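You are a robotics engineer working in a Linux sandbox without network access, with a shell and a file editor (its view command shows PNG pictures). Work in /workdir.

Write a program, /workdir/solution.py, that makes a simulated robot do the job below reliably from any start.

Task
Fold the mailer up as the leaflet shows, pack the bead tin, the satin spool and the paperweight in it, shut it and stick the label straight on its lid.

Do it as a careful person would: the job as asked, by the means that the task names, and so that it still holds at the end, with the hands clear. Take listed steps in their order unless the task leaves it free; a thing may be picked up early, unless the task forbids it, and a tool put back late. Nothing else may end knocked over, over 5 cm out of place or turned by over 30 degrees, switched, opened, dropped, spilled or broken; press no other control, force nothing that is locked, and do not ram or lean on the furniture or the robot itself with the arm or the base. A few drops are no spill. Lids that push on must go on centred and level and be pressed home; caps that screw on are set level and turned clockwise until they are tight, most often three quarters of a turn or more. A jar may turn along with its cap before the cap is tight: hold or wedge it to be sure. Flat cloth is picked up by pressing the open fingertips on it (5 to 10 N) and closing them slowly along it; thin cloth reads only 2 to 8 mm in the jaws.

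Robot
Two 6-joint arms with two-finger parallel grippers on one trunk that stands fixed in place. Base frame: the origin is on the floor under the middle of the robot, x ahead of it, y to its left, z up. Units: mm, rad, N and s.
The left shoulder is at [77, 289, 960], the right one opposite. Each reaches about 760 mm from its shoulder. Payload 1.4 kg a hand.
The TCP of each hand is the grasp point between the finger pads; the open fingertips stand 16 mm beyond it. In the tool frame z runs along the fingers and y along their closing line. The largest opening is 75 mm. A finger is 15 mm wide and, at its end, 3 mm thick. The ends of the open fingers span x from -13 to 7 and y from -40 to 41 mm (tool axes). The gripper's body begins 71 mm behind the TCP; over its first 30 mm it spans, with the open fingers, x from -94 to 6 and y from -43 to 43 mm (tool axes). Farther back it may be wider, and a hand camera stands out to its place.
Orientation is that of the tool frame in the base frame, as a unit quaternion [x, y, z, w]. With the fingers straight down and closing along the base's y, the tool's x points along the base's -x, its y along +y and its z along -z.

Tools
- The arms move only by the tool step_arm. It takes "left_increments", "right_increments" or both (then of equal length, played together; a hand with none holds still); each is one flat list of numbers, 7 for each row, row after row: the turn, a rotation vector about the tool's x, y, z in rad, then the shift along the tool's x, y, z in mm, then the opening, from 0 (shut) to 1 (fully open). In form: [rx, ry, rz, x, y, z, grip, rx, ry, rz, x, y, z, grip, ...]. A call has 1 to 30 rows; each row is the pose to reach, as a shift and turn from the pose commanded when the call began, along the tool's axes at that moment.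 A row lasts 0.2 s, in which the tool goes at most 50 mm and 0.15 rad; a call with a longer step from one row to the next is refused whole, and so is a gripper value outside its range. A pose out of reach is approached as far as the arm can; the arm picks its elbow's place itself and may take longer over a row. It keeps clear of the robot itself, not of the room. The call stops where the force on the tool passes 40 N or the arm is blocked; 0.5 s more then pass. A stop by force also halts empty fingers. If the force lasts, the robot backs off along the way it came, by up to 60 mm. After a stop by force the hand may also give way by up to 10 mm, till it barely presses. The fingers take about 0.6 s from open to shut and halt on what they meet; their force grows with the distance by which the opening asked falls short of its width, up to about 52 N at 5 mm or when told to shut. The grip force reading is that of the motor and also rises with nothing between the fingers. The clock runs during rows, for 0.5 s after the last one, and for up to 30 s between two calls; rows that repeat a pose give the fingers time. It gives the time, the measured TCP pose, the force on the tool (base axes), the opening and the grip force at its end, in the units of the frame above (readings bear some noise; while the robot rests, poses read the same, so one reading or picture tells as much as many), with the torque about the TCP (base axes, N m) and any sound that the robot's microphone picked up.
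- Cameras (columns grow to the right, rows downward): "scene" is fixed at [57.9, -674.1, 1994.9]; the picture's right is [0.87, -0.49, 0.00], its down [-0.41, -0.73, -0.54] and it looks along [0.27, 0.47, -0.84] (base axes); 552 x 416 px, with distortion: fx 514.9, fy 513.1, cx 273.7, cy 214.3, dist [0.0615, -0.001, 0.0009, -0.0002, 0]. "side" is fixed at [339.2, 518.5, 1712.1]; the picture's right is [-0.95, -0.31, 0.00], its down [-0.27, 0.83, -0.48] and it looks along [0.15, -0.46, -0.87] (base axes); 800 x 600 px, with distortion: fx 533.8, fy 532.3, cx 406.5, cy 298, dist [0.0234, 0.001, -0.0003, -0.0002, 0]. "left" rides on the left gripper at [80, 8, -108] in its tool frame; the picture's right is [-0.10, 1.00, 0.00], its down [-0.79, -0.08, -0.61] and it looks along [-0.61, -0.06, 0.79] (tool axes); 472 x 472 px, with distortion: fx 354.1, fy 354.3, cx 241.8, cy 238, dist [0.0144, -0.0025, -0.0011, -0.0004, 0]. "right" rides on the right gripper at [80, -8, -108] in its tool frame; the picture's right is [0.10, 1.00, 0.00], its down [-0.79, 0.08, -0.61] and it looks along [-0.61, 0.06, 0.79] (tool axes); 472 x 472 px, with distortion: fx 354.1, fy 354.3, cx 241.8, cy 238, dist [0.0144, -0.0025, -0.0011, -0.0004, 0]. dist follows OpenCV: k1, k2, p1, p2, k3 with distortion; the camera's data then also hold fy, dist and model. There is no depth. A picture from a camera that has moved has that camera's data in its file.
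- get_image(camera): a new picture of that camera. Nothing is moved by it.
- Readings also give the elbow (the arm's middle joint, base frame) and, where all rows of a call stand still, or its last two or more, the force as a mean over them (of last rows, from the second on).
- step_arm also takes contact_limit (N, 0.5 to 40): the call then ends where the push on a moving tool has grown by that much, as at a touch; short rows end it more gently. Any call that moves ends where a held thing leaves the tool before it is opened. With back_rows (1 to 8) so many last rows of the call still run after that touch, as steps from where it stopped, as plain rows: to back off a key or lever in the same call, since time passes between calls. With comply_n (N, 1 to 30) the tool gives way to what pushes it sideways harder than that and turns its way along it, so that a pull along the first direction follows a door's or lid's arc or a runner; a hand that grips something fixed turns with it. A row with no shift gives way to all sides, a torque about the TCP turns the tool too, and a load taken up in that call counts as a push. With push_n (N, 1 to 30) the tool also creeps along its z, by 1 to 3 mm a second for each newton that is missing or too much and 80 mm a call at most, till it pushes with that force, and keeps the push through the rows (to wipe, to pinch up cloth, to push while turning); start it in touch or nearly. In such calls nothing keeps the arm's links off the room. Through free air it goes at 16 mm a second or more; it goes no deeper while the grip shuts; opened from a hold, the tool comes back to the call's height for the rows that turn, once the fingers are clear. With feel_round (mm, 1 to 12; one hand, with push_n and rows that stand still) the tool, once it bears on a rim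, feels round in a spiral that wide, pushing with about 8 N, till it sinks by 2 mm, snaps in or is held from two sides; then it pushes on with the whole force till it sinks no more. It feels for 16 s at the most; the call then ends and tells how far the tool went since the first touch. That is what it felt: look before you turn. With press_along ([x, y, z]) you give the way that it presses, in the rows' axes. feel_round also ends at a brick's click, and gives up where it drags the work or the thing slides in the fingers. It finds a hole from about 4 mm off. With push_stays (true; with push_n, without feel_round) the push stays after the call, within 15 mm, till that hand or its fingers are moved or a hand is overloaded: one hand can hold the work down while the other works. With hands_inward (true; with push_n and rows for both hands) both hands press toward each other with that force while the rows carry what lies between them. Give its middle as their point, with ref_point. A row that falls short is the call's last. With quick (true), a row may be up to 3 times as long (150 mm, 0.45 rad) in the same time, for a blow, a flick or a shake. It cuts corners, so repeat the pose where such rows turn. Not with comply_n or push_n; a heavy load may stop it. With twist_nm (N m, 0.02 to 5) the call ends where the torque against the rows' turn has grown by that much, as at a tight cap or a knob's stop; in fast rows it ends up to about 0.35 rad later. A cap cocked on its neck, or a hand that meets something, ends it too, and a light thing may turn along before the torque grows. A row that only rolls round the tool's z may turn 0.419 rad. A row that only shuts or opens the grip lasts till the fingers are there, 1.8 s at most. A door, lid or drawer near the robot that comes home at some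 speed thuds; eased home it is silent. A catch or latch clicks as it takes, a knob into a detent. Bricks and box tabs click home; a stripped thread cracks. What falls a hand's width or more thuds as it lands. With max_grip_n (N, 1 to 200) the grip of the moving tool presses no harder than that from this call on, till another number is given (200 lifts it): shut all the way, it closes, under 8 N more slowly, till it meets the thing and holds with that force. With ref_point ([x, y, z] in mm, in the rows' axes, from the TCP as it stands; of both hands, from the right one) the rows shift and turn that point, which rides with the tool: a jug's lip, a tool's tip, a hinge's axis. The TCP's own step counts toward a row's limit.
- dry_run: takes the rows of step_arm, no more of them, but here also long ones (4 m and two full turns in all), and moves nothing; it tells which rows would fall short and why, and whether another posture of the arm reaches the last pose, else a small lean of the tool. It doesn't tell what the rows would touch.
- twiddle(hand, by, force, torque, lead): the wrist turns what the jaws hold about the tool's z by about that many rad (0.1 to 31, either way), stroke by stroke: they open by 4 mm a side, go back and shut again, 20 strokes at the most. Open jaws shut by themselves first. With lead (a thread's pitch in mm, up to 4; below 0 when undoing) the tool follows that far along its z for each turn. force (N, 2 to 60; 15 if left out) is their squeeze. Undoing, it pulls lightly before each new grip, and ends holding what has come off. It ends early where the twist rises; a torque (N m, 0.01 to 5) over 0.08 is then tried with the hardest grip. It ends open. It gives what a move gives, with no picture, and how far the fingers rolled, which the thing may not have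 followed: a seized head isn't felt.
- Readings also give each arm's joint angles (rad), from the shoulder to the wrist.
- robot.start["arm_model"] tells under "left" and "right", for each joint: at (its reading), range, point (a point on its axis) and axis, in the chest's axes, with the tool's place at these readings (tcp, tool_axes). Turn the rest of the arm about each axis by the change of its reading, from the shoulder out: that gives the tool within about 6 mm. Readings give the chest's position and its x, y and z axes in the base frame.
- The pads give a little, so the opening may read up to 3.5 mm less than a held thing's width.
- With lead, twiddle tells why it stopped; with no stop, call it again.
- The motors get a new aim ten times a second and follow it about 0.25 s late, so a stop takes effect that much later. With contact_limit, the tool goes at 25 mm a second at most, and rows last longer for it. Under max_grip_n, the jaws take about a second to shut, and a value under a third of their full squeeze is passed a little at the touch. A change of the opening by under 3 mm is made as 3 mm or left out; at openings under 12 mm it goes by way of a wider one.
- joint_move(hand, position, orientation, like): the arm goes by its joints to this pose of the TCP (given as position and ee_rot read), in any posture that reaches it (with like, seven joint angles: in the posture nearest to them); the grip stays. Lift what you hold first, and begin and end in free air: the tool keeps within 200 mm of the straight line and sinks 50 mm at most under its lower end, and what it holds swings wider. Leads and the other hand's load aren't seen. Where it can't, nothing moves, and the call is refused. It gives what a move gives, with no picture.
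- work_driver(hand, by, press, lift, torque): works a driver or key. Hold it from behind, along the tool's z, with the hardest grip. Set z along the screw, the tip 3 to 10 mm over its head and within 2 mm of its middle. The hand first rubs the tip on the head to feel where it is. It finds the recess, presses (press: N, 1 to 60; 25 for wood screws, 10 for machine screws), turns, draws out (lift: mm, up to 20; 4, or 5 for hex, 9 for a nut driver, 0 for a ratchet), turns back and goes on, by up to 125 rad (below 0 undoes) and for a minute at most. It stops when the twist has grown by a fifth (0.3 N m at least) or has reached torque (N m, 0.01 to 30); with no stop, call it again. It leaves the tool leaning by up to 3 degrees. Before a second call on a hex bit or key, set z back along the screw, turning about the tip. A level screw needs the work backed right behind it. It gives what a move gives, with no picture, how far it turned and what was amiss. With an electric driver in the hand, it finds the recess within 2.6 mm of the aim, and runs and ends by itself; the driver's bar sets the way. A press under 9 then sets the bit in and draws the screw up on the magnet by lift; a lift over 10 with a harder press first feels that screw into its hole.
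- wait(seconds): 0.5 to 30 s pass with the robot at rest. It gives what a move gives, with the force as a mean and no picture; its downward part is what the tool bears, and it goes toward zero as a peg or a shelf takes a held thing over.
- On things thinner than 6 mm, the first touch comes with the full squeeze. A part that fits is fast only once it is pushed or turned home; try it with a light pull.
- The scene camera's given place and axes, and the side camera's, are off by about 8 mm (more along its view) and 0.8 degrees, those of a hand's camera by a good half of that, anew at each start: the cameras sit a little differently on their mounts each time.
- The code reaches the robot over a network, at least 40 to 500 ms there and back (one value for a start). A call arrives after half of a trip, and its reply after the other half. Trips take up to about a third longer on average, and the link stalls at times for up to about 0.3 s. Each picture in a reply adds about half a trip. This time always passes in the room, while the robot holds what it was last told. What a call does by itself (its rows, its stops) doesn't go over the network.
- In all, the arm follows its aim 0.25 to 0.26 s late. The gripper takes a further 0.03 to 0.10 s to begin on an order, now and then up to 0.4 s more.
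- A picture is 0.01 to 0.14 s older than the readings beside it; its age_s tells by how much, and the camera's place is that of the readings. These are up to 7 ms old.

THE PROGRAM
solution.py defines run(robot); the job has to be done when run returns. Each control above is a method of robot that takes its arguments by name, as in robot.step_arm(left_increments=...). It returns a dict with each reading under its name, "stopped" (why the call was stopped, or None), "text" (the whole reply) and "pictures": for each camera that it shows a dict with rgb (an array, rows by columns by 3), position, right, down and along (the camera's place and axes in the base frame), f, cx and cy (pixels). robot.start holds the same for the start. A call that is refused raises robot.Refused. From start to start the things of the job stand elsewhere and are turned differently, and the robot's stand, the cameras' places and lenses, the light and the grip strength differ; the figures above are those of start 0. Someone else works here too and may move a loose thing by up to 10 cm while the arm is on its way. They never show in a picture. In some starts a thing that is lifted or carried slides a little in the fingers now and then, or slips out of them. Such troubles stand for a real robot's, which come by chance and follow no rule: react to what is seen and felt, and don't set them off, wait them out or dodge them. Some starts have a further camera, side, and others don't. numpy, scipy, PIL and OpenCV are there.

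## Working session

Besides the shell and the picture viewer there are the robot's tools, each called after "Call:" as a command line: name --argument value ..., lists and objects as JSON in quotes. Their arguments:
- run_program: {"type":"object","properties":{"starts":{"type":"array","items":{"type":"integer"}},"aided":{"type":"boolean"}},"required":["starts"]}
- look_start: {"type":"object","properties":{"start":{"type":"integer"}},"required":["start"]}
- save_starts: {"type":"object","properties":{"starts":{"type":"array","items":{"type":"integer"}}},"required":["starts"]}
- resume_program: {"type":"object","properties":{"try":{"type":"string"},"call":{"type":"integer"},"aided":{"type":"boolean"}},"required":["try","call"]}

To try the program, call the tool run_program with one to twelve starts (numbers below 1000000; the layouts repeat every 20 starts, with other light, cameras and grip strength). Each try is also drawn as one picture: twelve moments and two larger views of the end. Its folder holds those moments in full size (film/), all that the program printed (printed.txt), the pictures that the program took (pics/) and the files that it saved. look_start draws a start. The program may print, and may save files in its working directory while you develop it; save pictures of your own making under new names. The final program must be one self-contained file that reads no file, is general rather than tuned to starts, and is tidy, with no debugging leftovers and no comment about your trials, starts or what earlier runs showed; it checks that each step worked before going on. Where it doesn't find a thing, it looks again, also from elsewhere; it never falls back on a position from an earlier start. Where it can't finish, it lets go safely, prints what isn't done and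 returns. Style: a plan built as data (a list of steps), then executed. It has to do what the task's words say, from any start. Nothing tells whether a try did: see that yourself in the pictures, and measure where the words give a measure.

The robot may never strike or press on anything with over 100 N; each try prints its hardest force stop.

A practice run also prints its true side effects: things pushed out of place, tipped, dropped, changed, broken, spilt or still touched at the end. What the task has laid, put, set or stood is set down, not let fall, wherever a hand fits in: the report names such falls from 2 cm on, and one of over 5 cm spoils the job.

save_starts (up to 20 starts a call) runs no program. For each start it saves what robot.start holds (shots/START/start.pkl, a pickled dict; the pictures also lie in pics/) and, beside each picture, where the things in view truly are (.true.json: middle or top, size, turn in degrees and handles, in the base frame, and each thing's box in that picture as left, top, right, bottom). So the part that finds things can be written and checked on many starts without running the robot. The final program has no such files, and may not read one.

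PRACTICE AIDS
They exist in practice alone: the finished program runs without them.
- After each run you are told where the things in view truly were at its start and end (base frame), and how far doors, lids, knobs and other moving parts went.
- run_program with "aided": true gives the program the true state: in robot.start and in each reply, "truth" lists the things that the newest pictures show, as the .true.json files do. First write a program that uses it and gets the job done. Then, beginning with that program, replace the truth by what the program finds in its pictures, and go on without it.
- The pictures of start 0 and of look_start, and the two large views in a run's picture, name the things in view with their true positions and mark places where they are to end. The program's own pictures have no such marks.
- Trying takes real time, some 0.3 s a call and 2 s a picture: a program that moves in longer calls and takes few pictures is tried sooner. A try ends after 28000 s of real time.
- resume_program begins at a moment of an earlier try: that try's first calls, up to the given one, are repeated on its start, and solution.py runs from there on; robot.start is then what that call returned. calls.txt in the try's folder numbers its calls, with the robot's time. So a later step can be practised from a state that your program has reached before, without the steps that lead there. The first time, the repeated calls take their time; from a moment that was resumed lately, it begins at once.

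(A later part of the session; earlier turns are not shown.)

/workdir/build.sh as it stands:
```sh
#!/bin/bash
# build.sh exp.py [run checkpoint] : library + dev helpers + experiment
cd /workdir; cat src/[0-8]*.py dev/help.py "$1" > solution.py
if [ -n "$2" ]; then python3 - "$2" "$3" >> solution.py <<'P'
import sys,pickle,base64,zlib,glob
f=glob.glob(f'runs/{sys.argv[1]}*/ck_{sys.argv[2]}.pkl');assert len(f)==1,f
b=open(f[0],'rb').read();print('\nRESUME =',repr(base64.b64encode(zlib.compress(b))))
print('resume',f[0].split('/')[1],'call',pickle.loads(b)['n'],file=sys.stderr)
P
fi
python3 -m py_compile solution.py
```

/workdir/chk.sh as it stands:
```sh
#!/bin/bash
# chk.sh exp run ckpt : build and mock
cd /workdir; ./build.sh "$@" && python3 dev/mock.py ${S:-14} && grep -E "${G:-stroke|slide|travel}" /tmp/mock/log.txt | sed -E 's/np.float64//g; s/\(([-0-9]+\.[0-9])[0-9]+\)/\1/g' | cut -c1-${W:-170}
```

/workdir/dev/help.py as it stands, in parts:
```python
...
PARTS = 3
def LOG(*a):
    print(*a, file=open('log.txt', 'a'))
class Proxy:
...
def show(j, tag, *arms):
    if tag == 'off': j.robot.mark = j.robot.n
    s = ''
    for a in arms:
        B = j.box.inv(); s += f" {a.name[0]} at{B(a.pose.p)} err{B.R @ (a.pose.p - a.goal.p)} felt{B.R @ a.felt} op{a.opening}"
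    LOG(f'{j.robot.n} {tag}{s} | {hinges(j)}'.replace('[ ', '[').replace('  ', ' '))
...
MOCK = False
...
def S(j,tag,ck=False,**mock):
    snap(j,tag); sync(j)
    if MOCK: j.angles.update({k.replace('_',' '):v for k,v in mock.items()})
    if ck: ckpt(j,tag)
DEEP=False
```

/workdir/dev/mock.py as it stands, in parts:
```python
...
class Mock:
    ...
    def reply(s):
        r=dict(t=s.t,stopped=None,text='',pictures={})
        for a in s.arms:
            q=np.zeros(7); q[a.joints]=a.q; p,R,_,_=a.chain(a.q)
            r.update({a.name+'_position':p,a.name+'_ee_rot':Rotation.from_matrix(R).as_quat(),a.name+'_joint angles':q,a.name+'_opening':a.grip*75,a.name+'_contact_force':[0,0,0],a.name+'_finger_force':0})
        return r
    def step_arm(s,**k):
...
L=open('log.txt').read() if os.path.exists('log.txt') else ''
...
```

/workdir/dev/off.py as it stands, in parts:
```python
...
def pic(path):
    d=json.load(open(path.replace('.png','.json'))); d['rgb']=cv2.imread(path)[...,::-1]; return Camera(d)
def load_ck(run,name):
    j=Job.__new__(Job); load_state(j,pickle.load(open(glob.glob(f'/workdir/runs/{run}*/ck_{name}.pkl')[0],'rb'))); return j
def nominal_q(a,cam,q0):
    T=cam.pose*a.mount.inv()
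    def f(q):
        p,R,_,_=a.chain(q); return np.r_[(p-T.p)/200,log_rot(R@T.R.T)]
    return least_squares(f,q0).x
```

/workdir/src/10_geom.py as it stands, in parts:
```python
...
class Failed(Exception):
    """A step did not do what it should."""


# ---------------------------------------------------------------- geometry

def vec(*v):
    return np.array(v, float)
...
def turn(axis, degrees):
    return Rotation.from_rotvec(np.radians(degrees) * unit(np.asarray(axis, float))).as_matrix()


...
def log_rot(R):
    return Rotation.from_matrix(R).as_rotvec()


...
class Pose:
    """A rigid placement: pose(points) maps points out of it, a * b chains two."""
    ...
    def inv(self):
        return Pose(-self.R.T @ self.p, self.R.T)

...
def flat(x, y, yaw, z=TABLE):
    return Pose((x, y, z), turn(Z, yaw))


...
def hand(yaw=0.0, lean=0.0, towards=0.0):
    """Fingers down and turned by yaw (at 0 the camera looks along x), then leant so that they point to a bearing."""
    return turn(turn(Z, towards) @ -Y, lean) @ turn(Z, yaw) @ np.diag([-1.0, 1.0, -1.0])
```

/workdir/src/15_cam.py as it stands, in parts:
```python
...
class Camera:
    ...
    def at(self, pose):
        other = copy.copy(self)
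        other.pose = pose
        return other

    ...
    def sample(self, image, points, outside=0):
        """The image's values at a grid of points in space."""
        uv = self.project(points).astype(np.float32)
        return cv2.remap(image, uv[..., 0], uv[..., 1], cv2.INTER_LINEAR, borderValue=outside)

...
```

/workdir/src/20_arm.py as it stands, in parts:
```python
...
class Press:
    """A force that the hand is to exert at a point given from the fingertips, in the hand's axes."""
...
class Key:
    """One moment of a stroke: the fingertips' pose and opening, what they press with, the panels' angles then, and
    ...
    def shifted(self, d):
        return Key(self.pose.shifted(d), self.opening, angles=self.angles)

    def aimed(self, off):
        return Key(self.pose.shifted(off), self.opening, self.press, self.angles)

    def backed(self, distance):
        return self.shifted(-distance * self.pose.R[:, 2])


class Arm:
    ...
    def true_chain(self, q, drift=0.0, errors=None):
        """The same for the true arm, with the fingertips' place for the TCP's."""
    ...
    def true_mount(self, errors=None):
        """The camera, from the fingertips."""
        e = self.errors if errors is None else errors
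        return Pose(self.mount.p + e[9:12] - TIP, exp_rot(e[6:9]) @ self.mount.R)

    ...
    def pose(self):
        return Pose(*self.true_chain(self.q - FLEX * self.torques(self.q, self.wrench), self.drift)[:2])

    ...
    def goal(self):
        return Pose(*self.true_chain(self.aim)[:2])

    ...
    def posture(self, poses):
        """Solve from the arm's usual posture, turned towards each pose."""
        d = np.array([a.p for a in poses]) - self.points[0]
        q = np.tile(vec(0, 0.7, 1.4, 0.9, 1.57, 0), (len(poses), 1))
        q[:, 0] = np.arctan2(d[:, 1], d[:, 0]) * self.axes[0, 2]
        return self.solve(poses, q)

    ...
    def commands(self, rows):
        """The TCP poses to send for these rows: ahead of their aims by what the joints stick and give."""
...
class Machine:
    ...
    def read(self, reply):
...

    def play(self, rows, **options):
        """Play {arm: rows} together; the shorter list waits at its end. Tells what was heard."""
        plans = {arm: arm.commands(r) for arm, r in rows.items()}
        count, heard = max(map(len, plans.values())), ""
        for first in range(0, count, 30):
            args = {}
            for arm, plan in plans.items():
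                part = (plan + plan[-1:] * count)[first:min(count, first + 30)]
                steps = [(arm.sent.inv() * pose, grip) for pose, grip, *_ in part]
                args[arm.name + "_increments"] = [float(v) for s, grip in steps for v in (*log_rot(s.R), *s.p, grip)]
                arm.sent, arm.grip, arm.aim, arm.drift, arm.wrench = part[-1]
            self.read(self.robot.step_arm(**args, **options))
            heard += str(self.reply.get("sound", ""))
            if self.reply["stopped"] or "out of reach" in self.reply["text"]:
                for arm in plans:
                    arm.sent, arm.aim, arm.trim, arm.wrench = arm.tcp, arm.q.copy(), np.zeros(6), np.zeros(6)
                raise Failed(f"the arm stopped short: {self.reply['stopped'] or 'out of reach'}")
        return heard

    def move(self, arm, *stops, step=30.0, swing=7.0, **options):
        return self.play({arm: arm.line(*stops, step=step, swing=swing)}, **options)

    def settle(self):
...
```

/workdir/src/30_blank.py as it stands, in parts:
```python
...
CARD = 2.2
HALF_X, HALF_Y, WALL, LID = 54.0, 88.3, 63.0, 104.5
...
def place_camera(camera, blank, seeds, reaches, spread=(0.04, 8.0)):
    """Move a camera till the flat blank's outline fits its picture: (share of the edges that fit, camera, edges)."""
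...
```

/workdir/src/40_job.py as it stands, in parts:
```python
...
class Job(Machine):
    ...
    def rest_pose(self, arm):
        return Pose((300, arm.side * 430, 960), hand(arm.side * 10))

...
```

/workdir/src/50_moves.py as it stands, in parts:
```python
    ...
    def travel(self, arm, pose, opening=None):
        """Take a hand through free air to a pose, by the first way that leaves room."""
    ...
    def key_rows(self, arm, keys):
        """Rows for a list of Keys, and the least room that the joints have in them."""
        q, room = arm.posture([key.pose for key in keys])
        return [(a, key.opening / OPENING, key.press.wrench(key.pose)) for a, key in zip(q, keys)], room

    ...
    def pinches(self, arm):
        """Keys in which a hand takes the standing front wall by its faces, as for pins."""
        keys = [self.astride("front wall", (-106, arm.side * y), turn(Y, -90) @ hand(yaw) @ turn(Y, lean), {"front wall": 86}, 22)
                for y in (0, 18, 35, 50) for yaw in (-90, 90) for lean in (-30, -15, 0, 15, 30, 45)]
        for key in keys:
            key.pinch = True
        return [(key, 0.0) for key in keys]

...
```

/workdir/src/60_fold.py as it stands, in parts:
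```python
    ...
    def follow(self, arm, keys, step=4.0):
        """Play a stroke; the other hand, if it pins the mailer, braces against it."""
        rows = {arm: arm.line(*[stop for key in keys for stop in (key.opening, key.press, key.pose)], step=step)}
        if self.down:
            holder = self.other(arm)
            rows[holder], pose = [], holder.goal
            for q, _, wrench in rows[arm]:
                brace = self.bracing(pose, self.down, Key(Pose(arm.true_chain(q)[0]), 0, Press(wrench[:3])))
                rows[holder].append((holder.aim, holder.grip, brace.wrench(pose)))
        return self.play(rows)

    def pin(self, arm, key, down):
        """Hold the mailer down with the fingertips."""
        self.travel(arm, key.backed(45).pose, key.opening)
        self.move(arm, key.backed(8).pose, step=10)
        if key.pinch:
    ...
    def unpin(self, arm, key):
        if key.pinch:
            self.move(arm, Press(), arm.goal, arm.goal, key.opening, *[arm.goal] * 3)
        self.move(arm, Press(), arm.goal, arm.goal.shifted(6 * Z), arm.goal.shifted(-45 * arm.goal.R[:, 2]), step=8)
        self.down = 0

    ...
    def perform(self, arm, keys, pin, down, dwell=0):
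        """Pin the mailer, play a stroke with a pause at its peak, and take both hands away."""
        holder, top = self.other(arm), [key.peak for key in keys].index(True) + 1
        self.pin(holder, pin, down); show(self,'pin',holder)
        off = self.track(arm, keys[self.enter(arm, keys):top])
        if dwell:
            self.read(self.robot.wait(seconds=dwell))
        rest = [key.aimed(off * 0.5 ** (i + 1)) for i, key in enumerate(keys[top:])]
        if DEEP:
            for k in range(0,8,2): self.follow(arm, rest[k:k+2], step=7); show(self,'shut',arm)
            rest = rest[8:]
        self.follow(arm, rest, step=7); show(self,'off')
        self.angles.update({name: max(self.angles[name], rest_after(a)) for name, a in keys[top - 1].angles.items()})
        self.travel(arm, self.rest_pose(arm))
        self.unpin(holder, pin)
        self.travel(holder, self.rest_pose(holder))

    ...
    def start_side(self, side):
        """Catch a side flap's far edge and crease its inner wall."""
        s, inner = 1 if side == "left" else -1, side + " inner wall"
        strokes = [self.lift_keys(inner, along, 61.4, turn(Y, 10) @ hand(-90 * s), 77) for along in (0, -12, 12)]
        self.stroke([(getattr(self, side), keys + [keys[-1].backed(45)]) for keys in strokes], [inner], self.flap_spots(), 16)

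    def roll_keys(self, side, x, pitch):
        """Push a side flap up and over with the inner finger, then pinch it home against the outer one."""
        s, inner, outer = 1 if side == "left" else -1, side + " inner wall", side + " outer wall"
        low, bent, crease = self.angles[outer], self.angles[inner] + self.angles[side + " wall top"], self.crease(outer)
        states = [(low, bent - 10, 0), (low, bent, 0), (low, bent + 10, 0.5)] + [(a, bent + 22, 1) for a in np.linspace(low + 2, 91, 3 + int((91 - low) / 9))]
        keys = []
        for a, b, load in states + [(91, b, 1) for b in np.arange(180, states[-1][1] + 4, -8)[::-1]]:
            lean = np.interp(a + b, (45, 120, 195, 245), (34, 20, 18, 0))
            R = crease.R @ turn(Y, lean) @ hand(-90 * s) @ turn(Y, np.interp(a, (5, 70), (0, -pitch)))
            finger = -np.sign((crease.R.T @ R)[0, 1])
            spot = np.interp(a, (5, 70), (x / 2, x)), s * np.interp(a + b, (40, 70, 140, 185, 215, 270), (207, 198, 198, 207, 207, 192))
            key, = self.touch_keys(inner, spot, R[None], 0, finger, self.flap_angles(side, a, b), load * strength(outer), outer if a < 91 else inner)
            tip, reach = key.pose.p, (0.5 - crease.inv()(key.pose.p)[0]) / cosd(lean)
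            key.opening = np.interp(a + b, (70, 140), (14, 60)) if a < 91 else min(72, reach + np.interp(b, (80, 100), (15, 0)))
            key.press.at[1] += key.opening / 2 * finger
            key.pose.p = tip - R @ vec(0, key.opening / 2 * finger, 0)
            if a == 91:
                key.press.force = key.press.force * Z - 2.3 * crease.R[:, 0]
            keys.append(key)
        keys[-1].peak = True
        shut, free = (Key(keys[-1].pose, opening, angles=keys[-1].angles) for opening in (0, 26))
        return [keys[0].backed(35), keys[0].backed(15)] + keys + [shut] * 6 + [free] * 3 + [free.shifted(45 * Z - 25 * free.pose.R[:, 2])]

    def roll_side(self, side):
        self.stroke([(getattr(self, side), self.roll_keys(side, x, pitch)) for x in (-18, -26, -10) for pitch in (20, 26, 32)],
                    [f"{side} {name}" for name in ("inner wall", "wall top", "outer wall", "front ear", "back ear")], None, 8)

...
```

```bash
cd /workdir; cat dev/off.py; cat dev/mock.py | head -60; ls runs/025_start14/pics | head -30; ls runs/064_start14/pics | tail
```

```text
# offline helpers
import glob,json,pickle,sys,os
src=''.join(open(f).read() for f in sorted(glob.glob('/workdir/src/[0-8]*.py')))+open('/workdir/dev/help.py').read()
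exec(compile(src,'lib','exec'))
def LOG(*a): print(*a)
def pic(path):
    d=json.load(open(path.replace('.png','.json'))); d['rgb']=cv2.imread(path)[...,::-1]; return Camera(d)
def load_ck(run,name):
    j=Job.__new__(Job); load_state(j,pickle.load(open(glob.glob(f'/workdir/runs/{run}*/ck_{name}.pkl')[0],'rb'))); return j
def nominal_q(a,cam,q0):
    T=cam.pose*a.mount.inv()
    def f(q):
        p,R,_,_=a.chain(q); return np.r_[(p-T.p)/200,log_rot(R@T.R.T)]
    return least_squares(f,q0).x
# dry check of solution.py against a kinematic stand-in: python3 dev/mock.py [start]
import sys,pickle,os,shutil
os.makedirs('/tmp/mock',exist_ok=True); os.chdir('/tmp/mock')
for f in os.listdir('.'): os.remove(f)
exec(compile(open('/workdir/solution.py').read(),'solution.py','exec'))
class Mock:
    class Refused(Exception): pass
    def __init__(s,n):
        s.start=pickle.load(open(f'/workdir/shots/{n%20}/start.pkl','rb')); s.t=0
        s.arms=[Arm(s.start,k) for k in ('left','right')]
        if RESUME:
            j=Job.__new__(Job); load_state(j,pickle.loads(zlib.decompress(base64.b64decode(RESUME)))); s.arms=j.arms
        s.start.update(s.reply(),pictures=s.start['pictures'])
    def reply(s):
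        r=dict(t=s.t,stopped=None,text='',pictures={})
        for a in s.arms:
            q=np.zeros(7); q[a.joints]=a.q; p,R,_,_=a.chain(a.q)
            r.update({a.name+'_position':p,a.name+'_ee_rot':Rotation.from_matrix(R).as_quat(),a.name+'_joint angles':q,a.name+'_opening':a.grip*75,a.name+'_contact_force':[0,0,0],a.name+'_finger_force':0})
        return r
    def step_arm(s,**k):
        for a in s.arms:
            rows=k.get(a.name+'_increments')
            if rows is None: continue
            base=a.sent; rows=np.reshape(rows,(-1,7))
            for r in rows:
                T=base*Pose(r[3:6],exp_rot(r[:3]))
                def f(q):
                    p,R,_,_=a.chain(q); return np.r_[(p-T.p)/200,log_rot(R@T.R.T)]
                q0=a.qc if hasattr(a,'qc') else a.q
                a.qc=least_squares(f,q0).x; a.drift=np.clip(a.drift+(a.qc-q0)/.004,-1,1)
            a.q=a.qc-a.drift*STICTION; a.sent=T; a.grip=rows[-1,6]
        s.t+=.2*max(len(v)/7 for n,v in k.items() if n.endswith("increments"))+.5
        return s.reply()
    def wait(s,seconds): s.t+=seconds; return s.reply()
    def get_image(s,camera): return dict(text='',pictures={camera:s.start['pictures'][camera]})
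MOCK=True
Arm.pose=property(lambda a:a.goal)
Job.calibrate=lambda s,a:None
tru=lambda j,n:20
def sync(j):
    j.off=Pose()
m=Mock(int(sys.argv[1]) if len(sys.argv)>1 else 14); run(m)
L=open('log.txt').read() if os.path.exists('log.txt') else ''
print('mock t',round(m.t), L[L.find('Traceback'):][-600:] if 'Traceback' in L or 'Error' in L or 'Failed' in L else 'ok')
000_left.json
000_left.png
000_right.json
000_right.png
000_scene.json
000_scene.png
000_side.json
000_side.png
002_scene.json
002_scene.png
003_side.json
003_side.png
007_left.json
007_left.png
011_left.json
011_left.png
016_left.json
016_left.png
021_left.json
021_left.png
025_left.json
025_left.png
029_left.json
029_left.png
032_left.json
032_left.png
036_left.json
036_left.png
040_left.json
040_left.png
386_side.json
386_side.png
```

```bash
cd /workdir; cat > /tmp/t1.py <<'E'
exec(open('/workdir/dev/off.py').read())
j=load_ck('025_start14','cal')
outs=[]
for f in sorted(glob.glob('/workdir/runs/025_start14/pics/0[0-6]*_left.png')+glob.glob('/workdir/runs/025_start14/pics/0[0-6]*_right.png'))[2:]:
    c=pic(f); a=j.left if 'left' in f else j.right
    q=nominal_q(a,c,a.posture([c.pose*a.mount.inv()])[0][0])
    cam=c.at(Pose(*a.true_chain(q)[:2])*a.true_mount())
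    sc,cam,_=place_camera(cam,j.box,[np.zeros(6)],(14,8,5,4))
    if sc<.7: continue
    for s in (1,-1):
        xs=np.arange(-60,60,.25); ys=s*np.arange(205,235,.25)
        g=np.stack(np.meshgrid(xs,ys,[CARD],indexing='xy'),-1)[:,:,0]
        im=cam.sample(cam.rgb,j.box(g))
        ys2=s*np.arange(72,92,.25)
        g2=np.stack(np.meshgrid(xs,ys2,[CARD],indexing='xy'),-1)[:,:,0]
        im2=cam.sample(cam.rgb,j.box(g2))
        if (im.max(2)>70).mean()>.95:
            d=np.linalg.norm(cam.pose.p-j.box((0,s*220,0)))
            im=im.copy(); im[int((219.4-205)*4),::8]=255; im[int((222.4-205)*4),::8]=(0,255,0)
            im2=im2.copy(); im2[int((79.9-72)*4),::8]=255; im2[int((83.5-72)*4),::8]=255
            outs.append((d,np.vstack([im,im2])))
outs.sort(key=lambda t:t[0]); print([round(o[0]) for o in outs])
o=[x[1] for x in outs[:6]]
cv2.imwrite('/workdir/v/t.jpg',np.vstack([np.hstack(o[i:i+2]) for i in (0,2,4)])[...,::-1])
E
python3 /tmp/t1.py
```

```text
[392, 453, 466]Traceback (most recent call last):
  File "/tmp/t1.py", line 24, in <module>
    cv2.imwrite('/workdir/v/t.jpg',np.vstack([np.hstack(o[i:i+2]) for i in (0,2,4)])[...,::-1])
                                              ~~~~~~~~~^^^^^^^^^^
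    return _nx.concatenate(arrs, 1, dtype=dtype, casting=casting)
           ~~~~~~~~~~~~~~~^^^^^^^^^^^^^^^^^^^^^^^^^^^^^^^^^^^^^^^
ValueError: need at least one array to concatenate
```

View /workdir/v/t.jpg

```text
The path /workdir/v/t.jpg does not exist. Please provide a valid path.
```

```bash
cd /workdir; sed -i 's/cv2.imwrite(.\/workdir\/v\/t.jpg.*/cv2.imwrite("\/workdir\/v\/t.jpg",np.vstack(o)[...,::-1])/; s/if (im.max(2)>70).mean()>.95:/if (im.max(2)>40).mean()>.7:/; s/outs\[:6\]/outs[:4]/' /tmp/t1.py; python3 /tmp/t1.py
```

```text
[330, 336, 339, 344, 345, 392, 453, 454, 466, 493]
```

View /workdir/v/t.jpg

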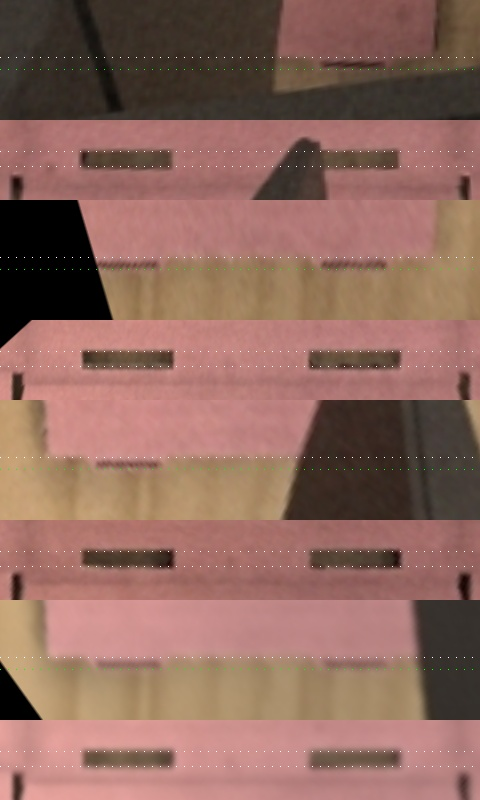

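```bash
cd /workdir; cat > dev/e5.py <<'E'
def run(robot):
    r=Proxy(robot)
    def rep(tag,x):
        T={t['name']:t for t in x.get('truth',[])}
        LOG(tag,x['t'],x['right_position'],x['right_opening'],x['right_finger_force'],x.get('sound'),[ (n[13:],T[n]['now'],T[n]['centre']) for n in ('mailer right outer wall','mailer right wall top','mailer right inner wall') if n in T])
    def go(tag,*rows):
        x=r.step_arm(right_increments=[float(v) for row in rows for v in row]); rep(tag,x); return x
    rep('start',robot.start); op=robot.start['right_opening']
    x=go('hold',*[[0,0,0,0,0,0,op/75]]*10)
    for d in (3,6,9,12,16,22,30):
        go('open%d'%d,*[[0,0,0,0,0,0,(op+d)/75]]*8)
    for i in range(3): go('up',*[[0,0,0,0,0,-6*k,(op+30)/75] for k in range(1,5)])
    LOG(robot.start['truth'])
E
./build.sh dev/e5.py
```

```text
(no output)
```

Call:
resume_program --try "064_start14" --call 343 --aided true

```text
start 14: the program ran to its end; ended at 1007 s after 11 calls; force stops 0; side effects: order box front is still touched; picture: runs/065_start14/film.png
truly, at the start (base frame, mm): mailer middle [356.0, 108.0, 741.0], turned -88.0 degrees; bead tin middle [399.0, -214.0, 758.0], turned -74.0 degrees; mailer inside top [360.0, 108.0, 743.0], turned -88.0 degrees; satin spool middle [312.0, -230.0, 758.0], turned -74.0 degrees; paperweight middle [482.0, -185.0, 758.0], turned -68.0 degrees; label middle [371.0, 424.0, 815.0], turned -107.0 degrees; mailer left outer wall middle [352.0, 228.0, 741.0], turned to -0.0 degrees (shut 90.0, open 0.0); mailer left wall top middle [350.0, 263.0, 741.0], turned to 0.0 degrees (shut 90.0, open 0.0); mailer left front ear middle [268.0, 213.0, 741.0], turned to -0.0 degrees (shut 90.0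, open 0.0); mailer left back ear middle [436.0, 220.0, 741.0], turned to 0.0 degrees (shut 90.0, open 0.0); mailer front wall middle [271.0, 105.0, 741.0], turned to 0.0 degrees (shut 90.0, open 0.0); mailer left inner wall middle [349.0, 297.0, 741.0], turned to 0.0 degrees (shut 90.0, open 0.0); mailer back wall middle [442.0, 111.0, 741.0], turned to -0.0 degrees (shut 90.0, open 0.0); mailer left lid wing middle [522.0, 215.0, 741.0], turned to 0.0 degrees (shut 90.0, open 0.0); mailer lid middle [526.0, 115.0, 741.0], turned to -0.0 degrees (shut 90.0, open 0.0); mailer right outer wall middle [361.0, -12.0, 741.0], turned to -0.0 degrees (shut 90.0, open 0.0)
truly, at the end (base frame, mm): mailer middle [383.0, 108.0, 742.0], turned -84.0 degrees; bead tin middle [399.0, -214.0, 758.0], turned -74.0 degrees; mailer inside top [387.0, 109.0, 743.0], turned -84.0 degrees; satin spool middle [312.0, -230.0, 758.0], turned -74.0 degrees; paperweight middle [482.0, -185.0, 758.0], turned -68.0 degrees; label middle [371.0, 424.0, 815.0], turned -107.0 degrees; mailer left front ear middle [342.0, 191.0, 773.0], turned to 86.2 degrees (shut 90.0, open 0.0); mailer front wall middle [327.0, 103.0, 773.0], turned to 86.2 degrees (shut 90.0, open 0.0); mailer right wall top middle [391.0, 24.0, 805.0], turned to 79.6 degrees (shut 90.0, open 0.0); mailer right front ear middle [359.0, 21.0, 773.0], turned to 89.5 degrees (shut 90.0, open 0.0); mailer right inner wall middle [391.0, 27.0, 775.0], turned to 99.7 degrees (shut 90.0, open 0.0); mailer right outer wall middle [392.0, 20.0, 773.0], turned to 89.6 degrees (shut 90.0, open 0.0); mailer left back ear middle [406.0, 198.0, 773.0], turned to 85.7 degrees (shut 90.0, open 0.0); mailer left outer wall middle [371.0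, 228.0, 742.0], turned to 0.7 degrees (shut 90.0, open 0.0); mailer right lid wing middle [451.0, 14.0, 857.0], turned to 0.8 degrees (shut 90.0, open 0.0); mailer right back ear middle [423.0, 27.0, 773.0], turned to 89.5 degrees (shut 90.0, open 0.0)
truly, parts that move: mailer left outer wall turns from 90 (shut) to 0 (open) degrees: -0 at the start, -0.1 to 0.9 on the way, 0.7 at the end; mailer left wall top turns from 90 (shut) to 0 (open) degrees: 0 at the start, -0.8 to 0 on the way, -0.8 at the end; mailer left front ear turns from 90 (shut) to 0 (open) degrees: -0 at the start, -0 to 86.3 on the way, 86.2 at the end; mailer left back ear turns from 90 (shut) to 0 (open) degrees: 0 at the start, 0 to 85.8 on the way, 85.7 at the end; mailer front wall turns from 90 (shut) to 0 (open) degrees: 0 at the start, 0 to 92.5 on the way, 86.2 at the end; mailer left inner wall turns from 90 (shut) to 0 (open) degrees: 0 at the start, 0 to 0.8 on the way, 0.8 at the end; mailer back wall turns from 90 (shut) to 0 (open) degrees: -0 at the start, -0 to 89.8 on the way, 87.1 at the end; mailer left lid wing turns from 90 (shut) to 0 (open) degrees: 0 at the start, 0 to 0 on the way, 0 at the end
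```

```bash
cd /workdir; d=$(ls -d runs/* | tail -1); cut -c1-260 $d/log.txt
```

```text
start 984.7 [360.0, 29.6, 790.9] 9.2 12.2 None [('outer wall', 90.0, [392.0, 21.0, 773.0]), ('wall top', 70.0, [392.0, 24.0, 806.0]), ('inner wall', 110.1, [391.0, 27.0, 776.0])]
hold 987.3 [359.7, 29.6, 791.1] 8.7 47.8 None [('outer wall', 89.7, [392.0, 20.0, 773.0]), ('wall top', 78.5, [391.0, 24.0, 805.0]), ('inner wall', 101.8, [391.0, 27.0, 775.0])]
open3 989.5 [359.9, 29.9, 791.4] 12.7 0.0 None [('outer wall', 89.6, [392.0, 20.0, 773.0]), ('wall top', 78.8, [391.0, 24.0, 805.0]), ('inner wall', 100.4, [391.0, 27.0, 775.0])]
open6 991.7 [359.9, 30.0, 791.4] 15.6 0.0 None [('outer wall', 89.6, [392.0, 20.0, 773.0]), ('wall top', 79.0, [391.0, 24.0, 805.0]), ('inner wall', 100.2, [391.0, 27.0, 775.0])]
open9 993.9 [359.5, 30.5, 791.6] 18.6 0.2 None [('outer wall', 89.6, [392.0, 20.0, 773.0]), ('wall top', 79.1, [391.0, 24.0, 805.0]), ('inner wall', 100.1, [391.0, 27.0, 775.0])]
open12 996.1 [359.7, 30.4, 791.6] 21.6 0.1 None [('outer wall', 89.6, [392.0, 20.0, 773.0]), ('wall top', 79.3, [391.0, 24.0, 805.0]), ('inner wall', 100.0, [391.0, 27.0, 775.0])]
open16 998.3 [359.4, 30.7, 791.7] 25.8 0.0 None [('outer wall', 89.6, [392.0, 20.0, 773.0]), ('wall top', 79.3, [391.0, 24.0, 805.0]), ('inner wall', 99.9, [391.0, 27.0, 775.0])]
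open22 1000.6 [359.6, 30.5, 791.6] 31.7 0.0 None [('outer wall', 89.6, [392.0, 20.0, 773.0]), ('wall top', 79.4, [391.0, 24.0, 805.0]), ('inner wall', 99.8, [391.0, 27.0, 775.0])]
open30 1003.0 [359.4, 30.7, 791.6] 39.8 0.0 None [('outer wall', 89.6, [392.0, 20.0, 773.0]), ('wall top', 79.5, [391.0, 24.0, 805.0]), ('inner wall', 99.8, [391.0, 27.0, 775.0])]
up 1004.4 [352.8, 28.4, 811.1] 39.8 0.1 None [('outer wall', 89.6, [392.0, 20.0, 773.0]), ('wall top', 79.5, [391.0, 24.0, 805.0]), ('inner wall', 99.7, [391.0, 27.0, 775.0])]
up 1005.8 [343.5, 26.5, 834.0] 39.8 0.1 None [('outer wall', 89.6, [392.0, 20.0, 773.0]), ('wall top', 79.5, [391.0, 24.0, 805.0]), ('inner wall', 99.7, [391.0, 27.0, 775.0])]
up 1007.2 [334.9, 22.8, 854.1] 39.8 0.0 None [('outer wall', 89.6, [392.0, 20.0, 773.0]), ('wall top', 79.6, [391.0, 24.0, 805.0]), ('inner wall', 99.7, [391.0, 27.0, 775.0])]
[{'name': 'mailer', 'centre': [383.0, 109.0, 742.0], 'size': [176.0, 108.0, 3.0], 'yaw': -84.0, 'tilt': 0, 'foot_top_z': [740.0, 743.0]}, {'name': 'bead tin', 'centre': [399.0, -214.0, 758.0], 'size': [48.0, 48.0, 18.0], 'yaw': -74.0, 'tilt': 0, 'foot_top_z': 
```

```bash
cd /workdir; python3 - <<'E'
import re
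p='src/20_arm.py'; s=open(p).read()
old=s[s.index('    def play(self, rows, **options):'):s.index('    def move(self, arm')]
new='''    def play(self, rows, **options):
        """Play {arm: rows} together; the shorter list waits at its end. Tells what was heard."""
        plans = {arm: arm.commands(r) for arm, r in rows.items()}
        count, heard = max(map(len, plans.values())), ""
        for first in range(0, count, 30):
            args = {}
            for arm, plan in plans.items():
                part = (plan + plan[-1:] * count)[first:min(count, first + 30)]
                steps = [(arm.sent.inv() * pose, grip) for pose, grip, *_ in part]
                args[arm.name + "_increments"] = [float(v) for s, grip in steps for v in (*log_rot(s.R), *s.p, grip)]
                arm.sent, arm.grip, arm.aim, arm.drift, arm.wrench = part[-1]
            self.read(self.robot.step_arm(**args, **options))
            heard += str(self.reply.get("sound") or "")
            if self.reply["stopped"] or "out of reach" in self.reply["text"]:
                for arm in plans:
                    arm.sent, arm.aim, arm.trim, arm.wrench = arm.tcp, arm.q.copy(), np.zeros(6), np.zeros(6)
                if "held thing left" in str(self.reply["stopped"]):
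                    raise Slipped(self.reply["stopped"])
                raise Failed(f"the arm stopped short: {self.reply['stopped'] or 'out of reach'}")
        return heard

'''
s=s.replace(old,new); open(p,'w').write(s)
p='src/10_geom.py'; s=open(p).read()
s=s.replace('''    """A step did not do what it should."""
''','''    """A step did not do what it should."""


class Slipped(Failed):
    """What the fingers held has left them."""
'''); open(p,'w').write(s)
p='src/60_fold.py'; s=open(p).read()
s=s.replace('''        return self.play(rows)

    def pin(self''','''        try:
            return self.play(rows)
        except Slipped:
            return self.follow(arm, keys[-1:] * 3)

    def pin(self''')
s=s.replace('''        if DEEP:
            for k in range(0,8,2): self.follow(arm, rest[k:k+2], step=7); show(self,'shut',arm)
            rest = rest[8:]
''','''        if DEEP and any(k.opening == 0 for k in rest) and rest[-1].opening:
            for k in range(0,12,3): self.follow(arm, rest[k:k+3], step=7); show(self,'shut',arm)
            rest = rest[12:]
''')
s=s.replace("[shut] * 6 + [free] * 3","[shut] * 12 + [free] * 3")
s+='''
    def best_key(self, options, touching):
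        """Of these (arm, key, cost), the one with most room at the key and on the way to it."""
        best = (-np.inf,)
        for arm in self.arms:
            mine = [(key, cost) for a, key, cost in options if a is arm]
            if mine:
                rows, joints = self.key_rows(arm, [key.backed(up) for up in (0, 45) for key, _ in mine])
                room = np.min([100 * joints, *self.room(arm, rows, touching=touching).values()], axis=0).reshape(2, -1).min(axis=0)
                scores = np.minimum(room, 18) - [cost for _, cost in mine]
                best = max(best, (scores.max(), arm, mine[scores.argmax()][0]), key=lambda b: b[0])
        LOG('  best_key', round(best[0], 1), best[1].name, (self.box.inv() * best[2].pose).p, (self.box.inv() * best[2].pose).R.T.ravel())
        if best[0] < -8:
            raise Failed(f"there is no room at the {touching[0]}")
        return best[1:]

    def reach(self, arm, key):
        """Bring the fingertips to a key along the fingers, having made up for what they miss by just before it."""
        self.travel(arm, key.backed(45).pose, key.opening)
        self.move(arm, key.backed(10).pose, key.backed(10).pose, step=10)
        key = key.aimed(key.backed(10).pose.p - arm.pose.p)
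        self.move(arm, key.pose, key.pose, step=4)
        return key

    def seat(self, side, force=18):
        """Press on a rolled side, so that its tabs go all the way into their slots."""
        s = 1 if side == "left" else -1
        keys = [(arm, Key(self.box * Pose((x, s * 82, WALL + CARD + 1), hand(yaw) @ turn(X, lean)), 0), abs(lean) / 5 + abs(x) / 10)
                for arm in self.arms for x in (0, -15, -28) for yaw in (-90, -70, 70, 90) for lean in (-12, 0, 12)]
        arm, key = self.best_key(keys, [f"{side} {name}" for name in ("wall top", "inner wall", "outer wall", "front ear", "back ear")])
        key = self.reach(arm, key); show(self, 'seat', arm)
        for f in (6, 12, force, force):
            self.move(arm, Press(-f * Z), *[key.pose] * 5); show(self, 'seat%d' % f, arm)
        self.unpin(arm, key); show(self, 'off')
        self.travel(arm, self.rest_pose(arm))

    def drag(self, target):
        """Take the mailer by its front wall and slide it."""
        start, options = self.box, []
        for arm in self.arms:
            for key, _ in self.pinches(arm):
                joints = arm.posture([target * start.inv() * key.pose])[1][0]
                options.append((arm, key, 10 * (1 + key.pose.R[2, 2]) + 200 * max(0, 0.1 - joints)))
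        arm, key = self.best_key(options, ["front wall"])
        key = self.reach(arm, key)
        self.move(arm, 0.0, *[key.pose] * 5); show(self, 'pinched', arm)
        end = target * start.inv() * key.pose
        self.move(arm, end, end, end, step=6, swing=2); show(self, 'dragged', arm)
        self.box = target
        self.move(arm, key.opening, *[end] * 3, end.shifted(-45 * end.R[:, 2]), step=10)
        self.travel(arm, self.rest_pose(arm))
'''
open(p,'w').write(s)
E
cat >> dev/help.py <<'E'
def adopt(j, n):
    j.robot.n = n
    if not MOCK: j.read(j.robot.start)
    for a in j.arms:
        if not MOCK: a.sent, a.aim, a.grip = a.tcp, a.q.copy(), a.opening / 75
        a.wrench = np.zeros(6)
E
cat > dev/e5.py <<'E'
def experiment(j):
    global PARTS,DEEP; PARTS=3; DEEP=True
    adopt(j,343); R,L=j.right,j.left; L.grip=0
    j.angles.update({'right outer wall':90,'right wall top':80,'right inner wall':100,'front wall':86})
    j.move(R,0.0,*[R.goal]*10); show(j,'shut',R,L)
    j.move(R,26.0,*[R.goal]*3,R.goal.shifted(45*Z-25*R.goal.R[:,2]),step=8); j.travel(R,j.rest_pose(R))
    k=Key(L.goal,22); k.pinch=True; j.unpin(L,k); j.travel(L,j.rest_pose(L)); show(j,'off',R,L)
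    S(j,'locked',1)
    j.seat('right'); S(j,'seated',1)
    j.drag(j.off*flat(385,50,3)); S(j,'dragged',1)
    j.start_side('left'); S(j,'lstart',1,left_wall_top=27,left_inner_wall=4)
    j.roll_side('left'); S(j,'lroll',1,left_wall_top=80,left_inner_wall=100,left_outer_wall=90)
    j.seat('left'); S(j,'lseated',1)
E
G='push|stroke|travel|best_key' W=200 ./chk.sh dev/e5.py 063 square
```

```text
EXC
mock t 2 Traceback (most recent call last):
  File "solution.py", line 1344, in run
  File "solution.py", line 1401, in experiment
  File "solution.py", line 404, in move
  File "solution.py", line 333, in line
Failed: the right hand cannot reach [ 300. -430. 1030.]

resume 063_start14 call 321
```

```bash
cd /workdir; cat > dev/e5.py <<'E'
def experiment(j):
    global PARTS,DEEP; PARTS=3; DEEP=True
    adopt(j,343); R,L=j.right,j.left; L.grip=0
    j.angles.update({'right outer wall':90,'right wall top':80,'right inner wall':100,'front wall':86})
    if not MOCK:
        j.move(R,0.0,*[R.goal]*10); show(j,'shut',R,L)
        j.move(R,26.0,*[R.goal]*3,R.goal.shifted(45*Z-25*R.goal.R[:,2]),step=8); j.travel(R,j.rest_pose(R))
        k=Key(L.goal,22); k.pinch=True; j.unpin(L,k); j.travel(L,j.rest_pose(L)); show(j,'off',R,L)
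    S(j,'locked',1)
    j.seat('right'); S(j,'seated',1)
    j.drag(j.off*flat(385,50,3)); S(j,'dragged',1)
    j.start_side('left'); S(j,'lstart',1,left_wall_top=27,left_inner_wall=4)
    j.roll_side('left'); S(j,'lroll',1,left_wall_top=80,left_inner_wall=100,left_outer_wall=90)
    j.seat('left'); S(j,'lseated',1)
E
G='push|stroke|travel|best_key|pin' W=200 ./chk.sh dev/e5.py 063 square
```

```text
EXC
mock t 76 Traceback (most recent call last):
  File "solution.py", line 1344, in run
  File "solution.py", line 1408, in experiment
  File "solution.py", line 1175, in roll_side
  File "solution.py", line 1001, in stroke
Failed: there is no room to fold the left inner wall


  best_key 16.5 left [-15.  -82.   66.2] [-0.  1.  0.  1.  0.  0.  0.  0. -1.]
  best_key 18.0 left [-56.9  -0.   42. ] [ 0.   1.   0.   1.  -0.   0.1  0.1  0.  -1. ]
358 pinched l at[-56.9 -0.  42. ] err[0. 0. 0.] felt[-0. -0. -0.] op0.0 | 
   pin right [ 15. -40.   3.] 0 [-0. -1. -0.] [ 0.3 -0.  -1. ] twist 0.35 (3, 'tuck')
   pin right [-15.  -40.    4.1] 0 [ 0.  -1.  -0.2] [ 0.2  0.2 -1. ] twist 0.35 (4, 'front wall')
  stroke ['left inner wall'] (1.4, 2) (4.0, 'left lid wing') [(6, 'left lid wing', 1), (4, 'left lid wing', 2), (1, 'left lid wing', 0)]
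365 pin r at[-15. -40.  4.1] err[0. 0. 0.] felt[-0.4 -0.4 -0.1] op0.0 | 
   pin right [-57.  -44.5  43.5] 22 [ 0.  -0.9 -0.5] [ 0.1  0.5 -0.9] twist 0.0 (15, 'right inner wall')
  stroke ['left inner wall', 'left wall top', 'left outer wall', 'left front ear', 'left back ear'] (-16.9, 3) (-16.9, 'feeder') [(-17, 'feeder', 3), (-17, 'feeder', 4), (-17, 'feeder', 5), (-18, 'fee
  File "solution.py", line 1001, in strokeresume 063_start14 call 321
```

```bash
cd /workdir; sed -i 's/flat(385,50,3)/flat(390,-5,0)/' dev/e5.py; G='push|stroke|travel|best_key|pin' W=200 ./chk.sh dev/e5.py 063 square
```

```text
mock t 162 ok
  best_key 16.5 left [-15.  -82.   66.2] [-0.  1.  0.  1.  0.  0.  0.  0. -1.]
  best_key 18.0 left [-56.9  -0.   42. ] [ 0.   1.   0.   1.  -0.   0.1  0.1  0.  -1. ]
358 pinched l at[-56.9 -0.  42. ] err[0. 0. 0.] felt[-0. -0. -0.] op0.0 | 
   pin right [ 15. -40.   3.] 0 [-0. -1. -0.] [ 0.3  0.  -1. ] twist 0.35 (1, 'tuck')
   pin right [-15.  -40.    4.1] 0 [ 0.  -1.  -0.2] [ 0.2  0.2 -1. ] twist 0.35 (4, 'front wall')
  stroke ['left inner wall'] (1.4, 2) (4.0, 'left lid wing') [(6, 'left lid wing', 1), (4, 'left lid wing', 2), (1, 'left lid wing', 0)]
365 pin r at[-15. -40.  4.1] err[0. 0. 0.] felt[-0.4 -0.3 -0.3] op0.0 | 
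   pin right [-57.  -44.5  43.5] 22 [ 0.  -0.9 -0.5] [ 0.1  0.5 -0.9] twist 0.0 (11, 'other arm')
   pin right [-57.  -44.5  43.5] 22 [ 0.  -0.9 -0.5] [ 0.1  0.5 -0.9] twist 0.0 (11, 'other arm')
   pin right [-57.  -44.5  43.5] 22 [ 0.  -0.9 -0.5] [ 0.1  0.5 -0.9] twist 0.0 (11, 'other arm')
   pin right [-57.  -44.5  43.5] 22 [ 0.  -0.9 -0.5] [ 0.1  0.5 -0.9] twist 0.0 (10, 'other arm')
  stroke ['left inner wall', 'left wall top', 'left outer wall', 'left front ear', 'left back ear'] (10.5, 1) (13.8, 'tuck') [(18, 'feeder', 8), (15, 'front wall', 2), (14, 'tuck', 1), (13, 'front wal
380 pin r at[-57. -44.5 43.5] err[0. 0. 0.] felt[-0.4 -0.3 -0.4] op0.0 | 
  best_key 15.6 right [ 0.  82.  66.2] [-0.  -1.   0.  -1.   0.  -0.2  0.2 -0.  -1. ]resume 063_start14 call 321
```

Call:
resume_program --try "064_start14" --call 343 --aided true

```text
start 14: the program ran to its end; ended at 1185 s after 82 calls; force stops 0; side effects: none; picture: runs/066_start14/film.png
truly, at the start (base frame, mm): mailer middle [356.0, 108.0, 741.0], turned -88.0 degrees; bead tin middle [399.0, -214.0, 758.0], turned -74.0 degrees; mailer inside top [360.0, 108.0, 743.0], turned -88.0 degrees; satin spool middle [312.0, -230.0, 758.0], turned -74.0 degrees; paperweight middle [482.0, -185.0, 758.0], turned -68.0 degrees; label middle [371.0, 424.0, 815.0], turned -107.0 degrees; mailer left outer wall middle [352.0, 228.0, 741.0], turned to -0.0 degrees (shut 90.0, open 0.0); mailer left wall top middle [350.0, 263.0, 741.0], turned to 0.0 degrees (shut 90.0, open 0.0); mailer left front ear middle [268.0, 213.0, 741.0], turned to -0.0 degrees (shut 90.0, open 0.0); mailer left back ear middle [436.0, 220.0, 741.0], turned to 0.0 degrees (shut 90.0, open 0.0); mailer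 front wall middle [271.0, 105.0, 741.0], turned to 0.0 degrees (shut 90.0, open 0.0); mailer left inner wall middle [349.0, 297.0, 741.0], turned to 0.0 degrees (shut 90.0, open 0.0); mailer back wall middle [442.0, 111.0, 741.0], turned to -0.0 degrees (shut 90.0, open 0.0); mailer left lid wing middle [522.0, 215.0, 741.0], turned to 0.0 degrees (shut 90.0, open 0.0); mailer lid middle [526.0, 115.0, 741.0], turned to -0.0 degrees (shut 90.0, open 0.0); mailer right outer wall middle [361.0, -12.0, 741.0], turned to -0.0 degrees (shut 90.0, open 0.0)
truly, at the end (base frame, mm): mailer middle [396.0, -4.0, 741.0], turned -89.0 degrees; bead tin middle [399.0, -214.0, 758.0], turned -74.0 degrees; mailer inside top [400.0, -4.0, 743.0], turned -89.0 degrees; satin spool middle [312.0, -230.0, 758.0], turned -74.0 degrees; paperweight middle [482.0, -185.0, 758.0], turned -68.0 degrees; label middle [371.0, 424.0, 815.0], turned -107.0 degrees; label feeder middle [408.0, 412.0, 777.0], turned -107.0 degrees; order picking board middle [398.0, -209.0, 744.0], turned -74.0 degrees; mailer right wall top middle [397.0, -131.0, 794.0], turned to 49.2 degrees (shut 90.0, open 0.0); mailer right lid wing middle [459.0, -103.0, 857.0], turned to 0.7 degrees (shut 90.0, open 0.0); mailer right inner wall middle [397.0, -101.0, 806.0], turned to 62.4 degrees (shut 90.0, open 0.0); mailer left lid wing middle [457.0, 97.0, 857.0], turned to 0.1 degrees (shut 90.0, open 0.0); mailer left inner wall middle [395.0, 93.0, 805.0], turned to 67.3 degrees (shut 90.0, open 0.0); mailer right outer wall middle [397.0, -112.0, 766.0], turned to 50.9 degrees (shut 90.0, open 0.0); mailer left outer wall middle [395.0, 104.0, 766.0], turned to 51.6 degrees (shut 90.0, open 0.0); mailer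 right front ear middle [365.0, -90.0, 773.0], turned to 88.2 degrees (shut 90.0, open 0.0)
truly, parts that move: mailer left outer wall turns from 90 (shut) to 0 (open) degrees: -0 at the start, -0 to 90.5 on the way, 51.6 at the end; mailer left wall top turns from 90 (shut) to 0 (open) degrees: 0 at the start, -0.8 to 96.2 on the way, 46.7 at the end; mailer left front ear turns from 90 (shut) to 0 (open) degrees: -0 at the start, -0 to 94.9 on the way, 86.5 at the end; mailer left back ear turns from 90 (shut) to 0 (open) degrees: 0 at the start, 0 to 95.7 on the way, 86.1 at the end; mailer front wall turns from 90 (shut) to 0 (open) degrees: 0 at the start, 0 to 87.6 on the way, 85.9 at the end; mailer left inner wall turns from 90 (shut) to 0 (open) degrees: 0 at the start, 0 to 114.2 on the way, 67.3 at the end; mailer back wall turns from 90 (shut) to 0 (open) degrees: -0 at the start, -0 to 88.4 on the way, 85.8 at the end; mailer left lid wing turns from 90 (shut) to 0 (open) degrees: 0 at the start, 0 to 0.1 on the way, 0.1 at the end
```

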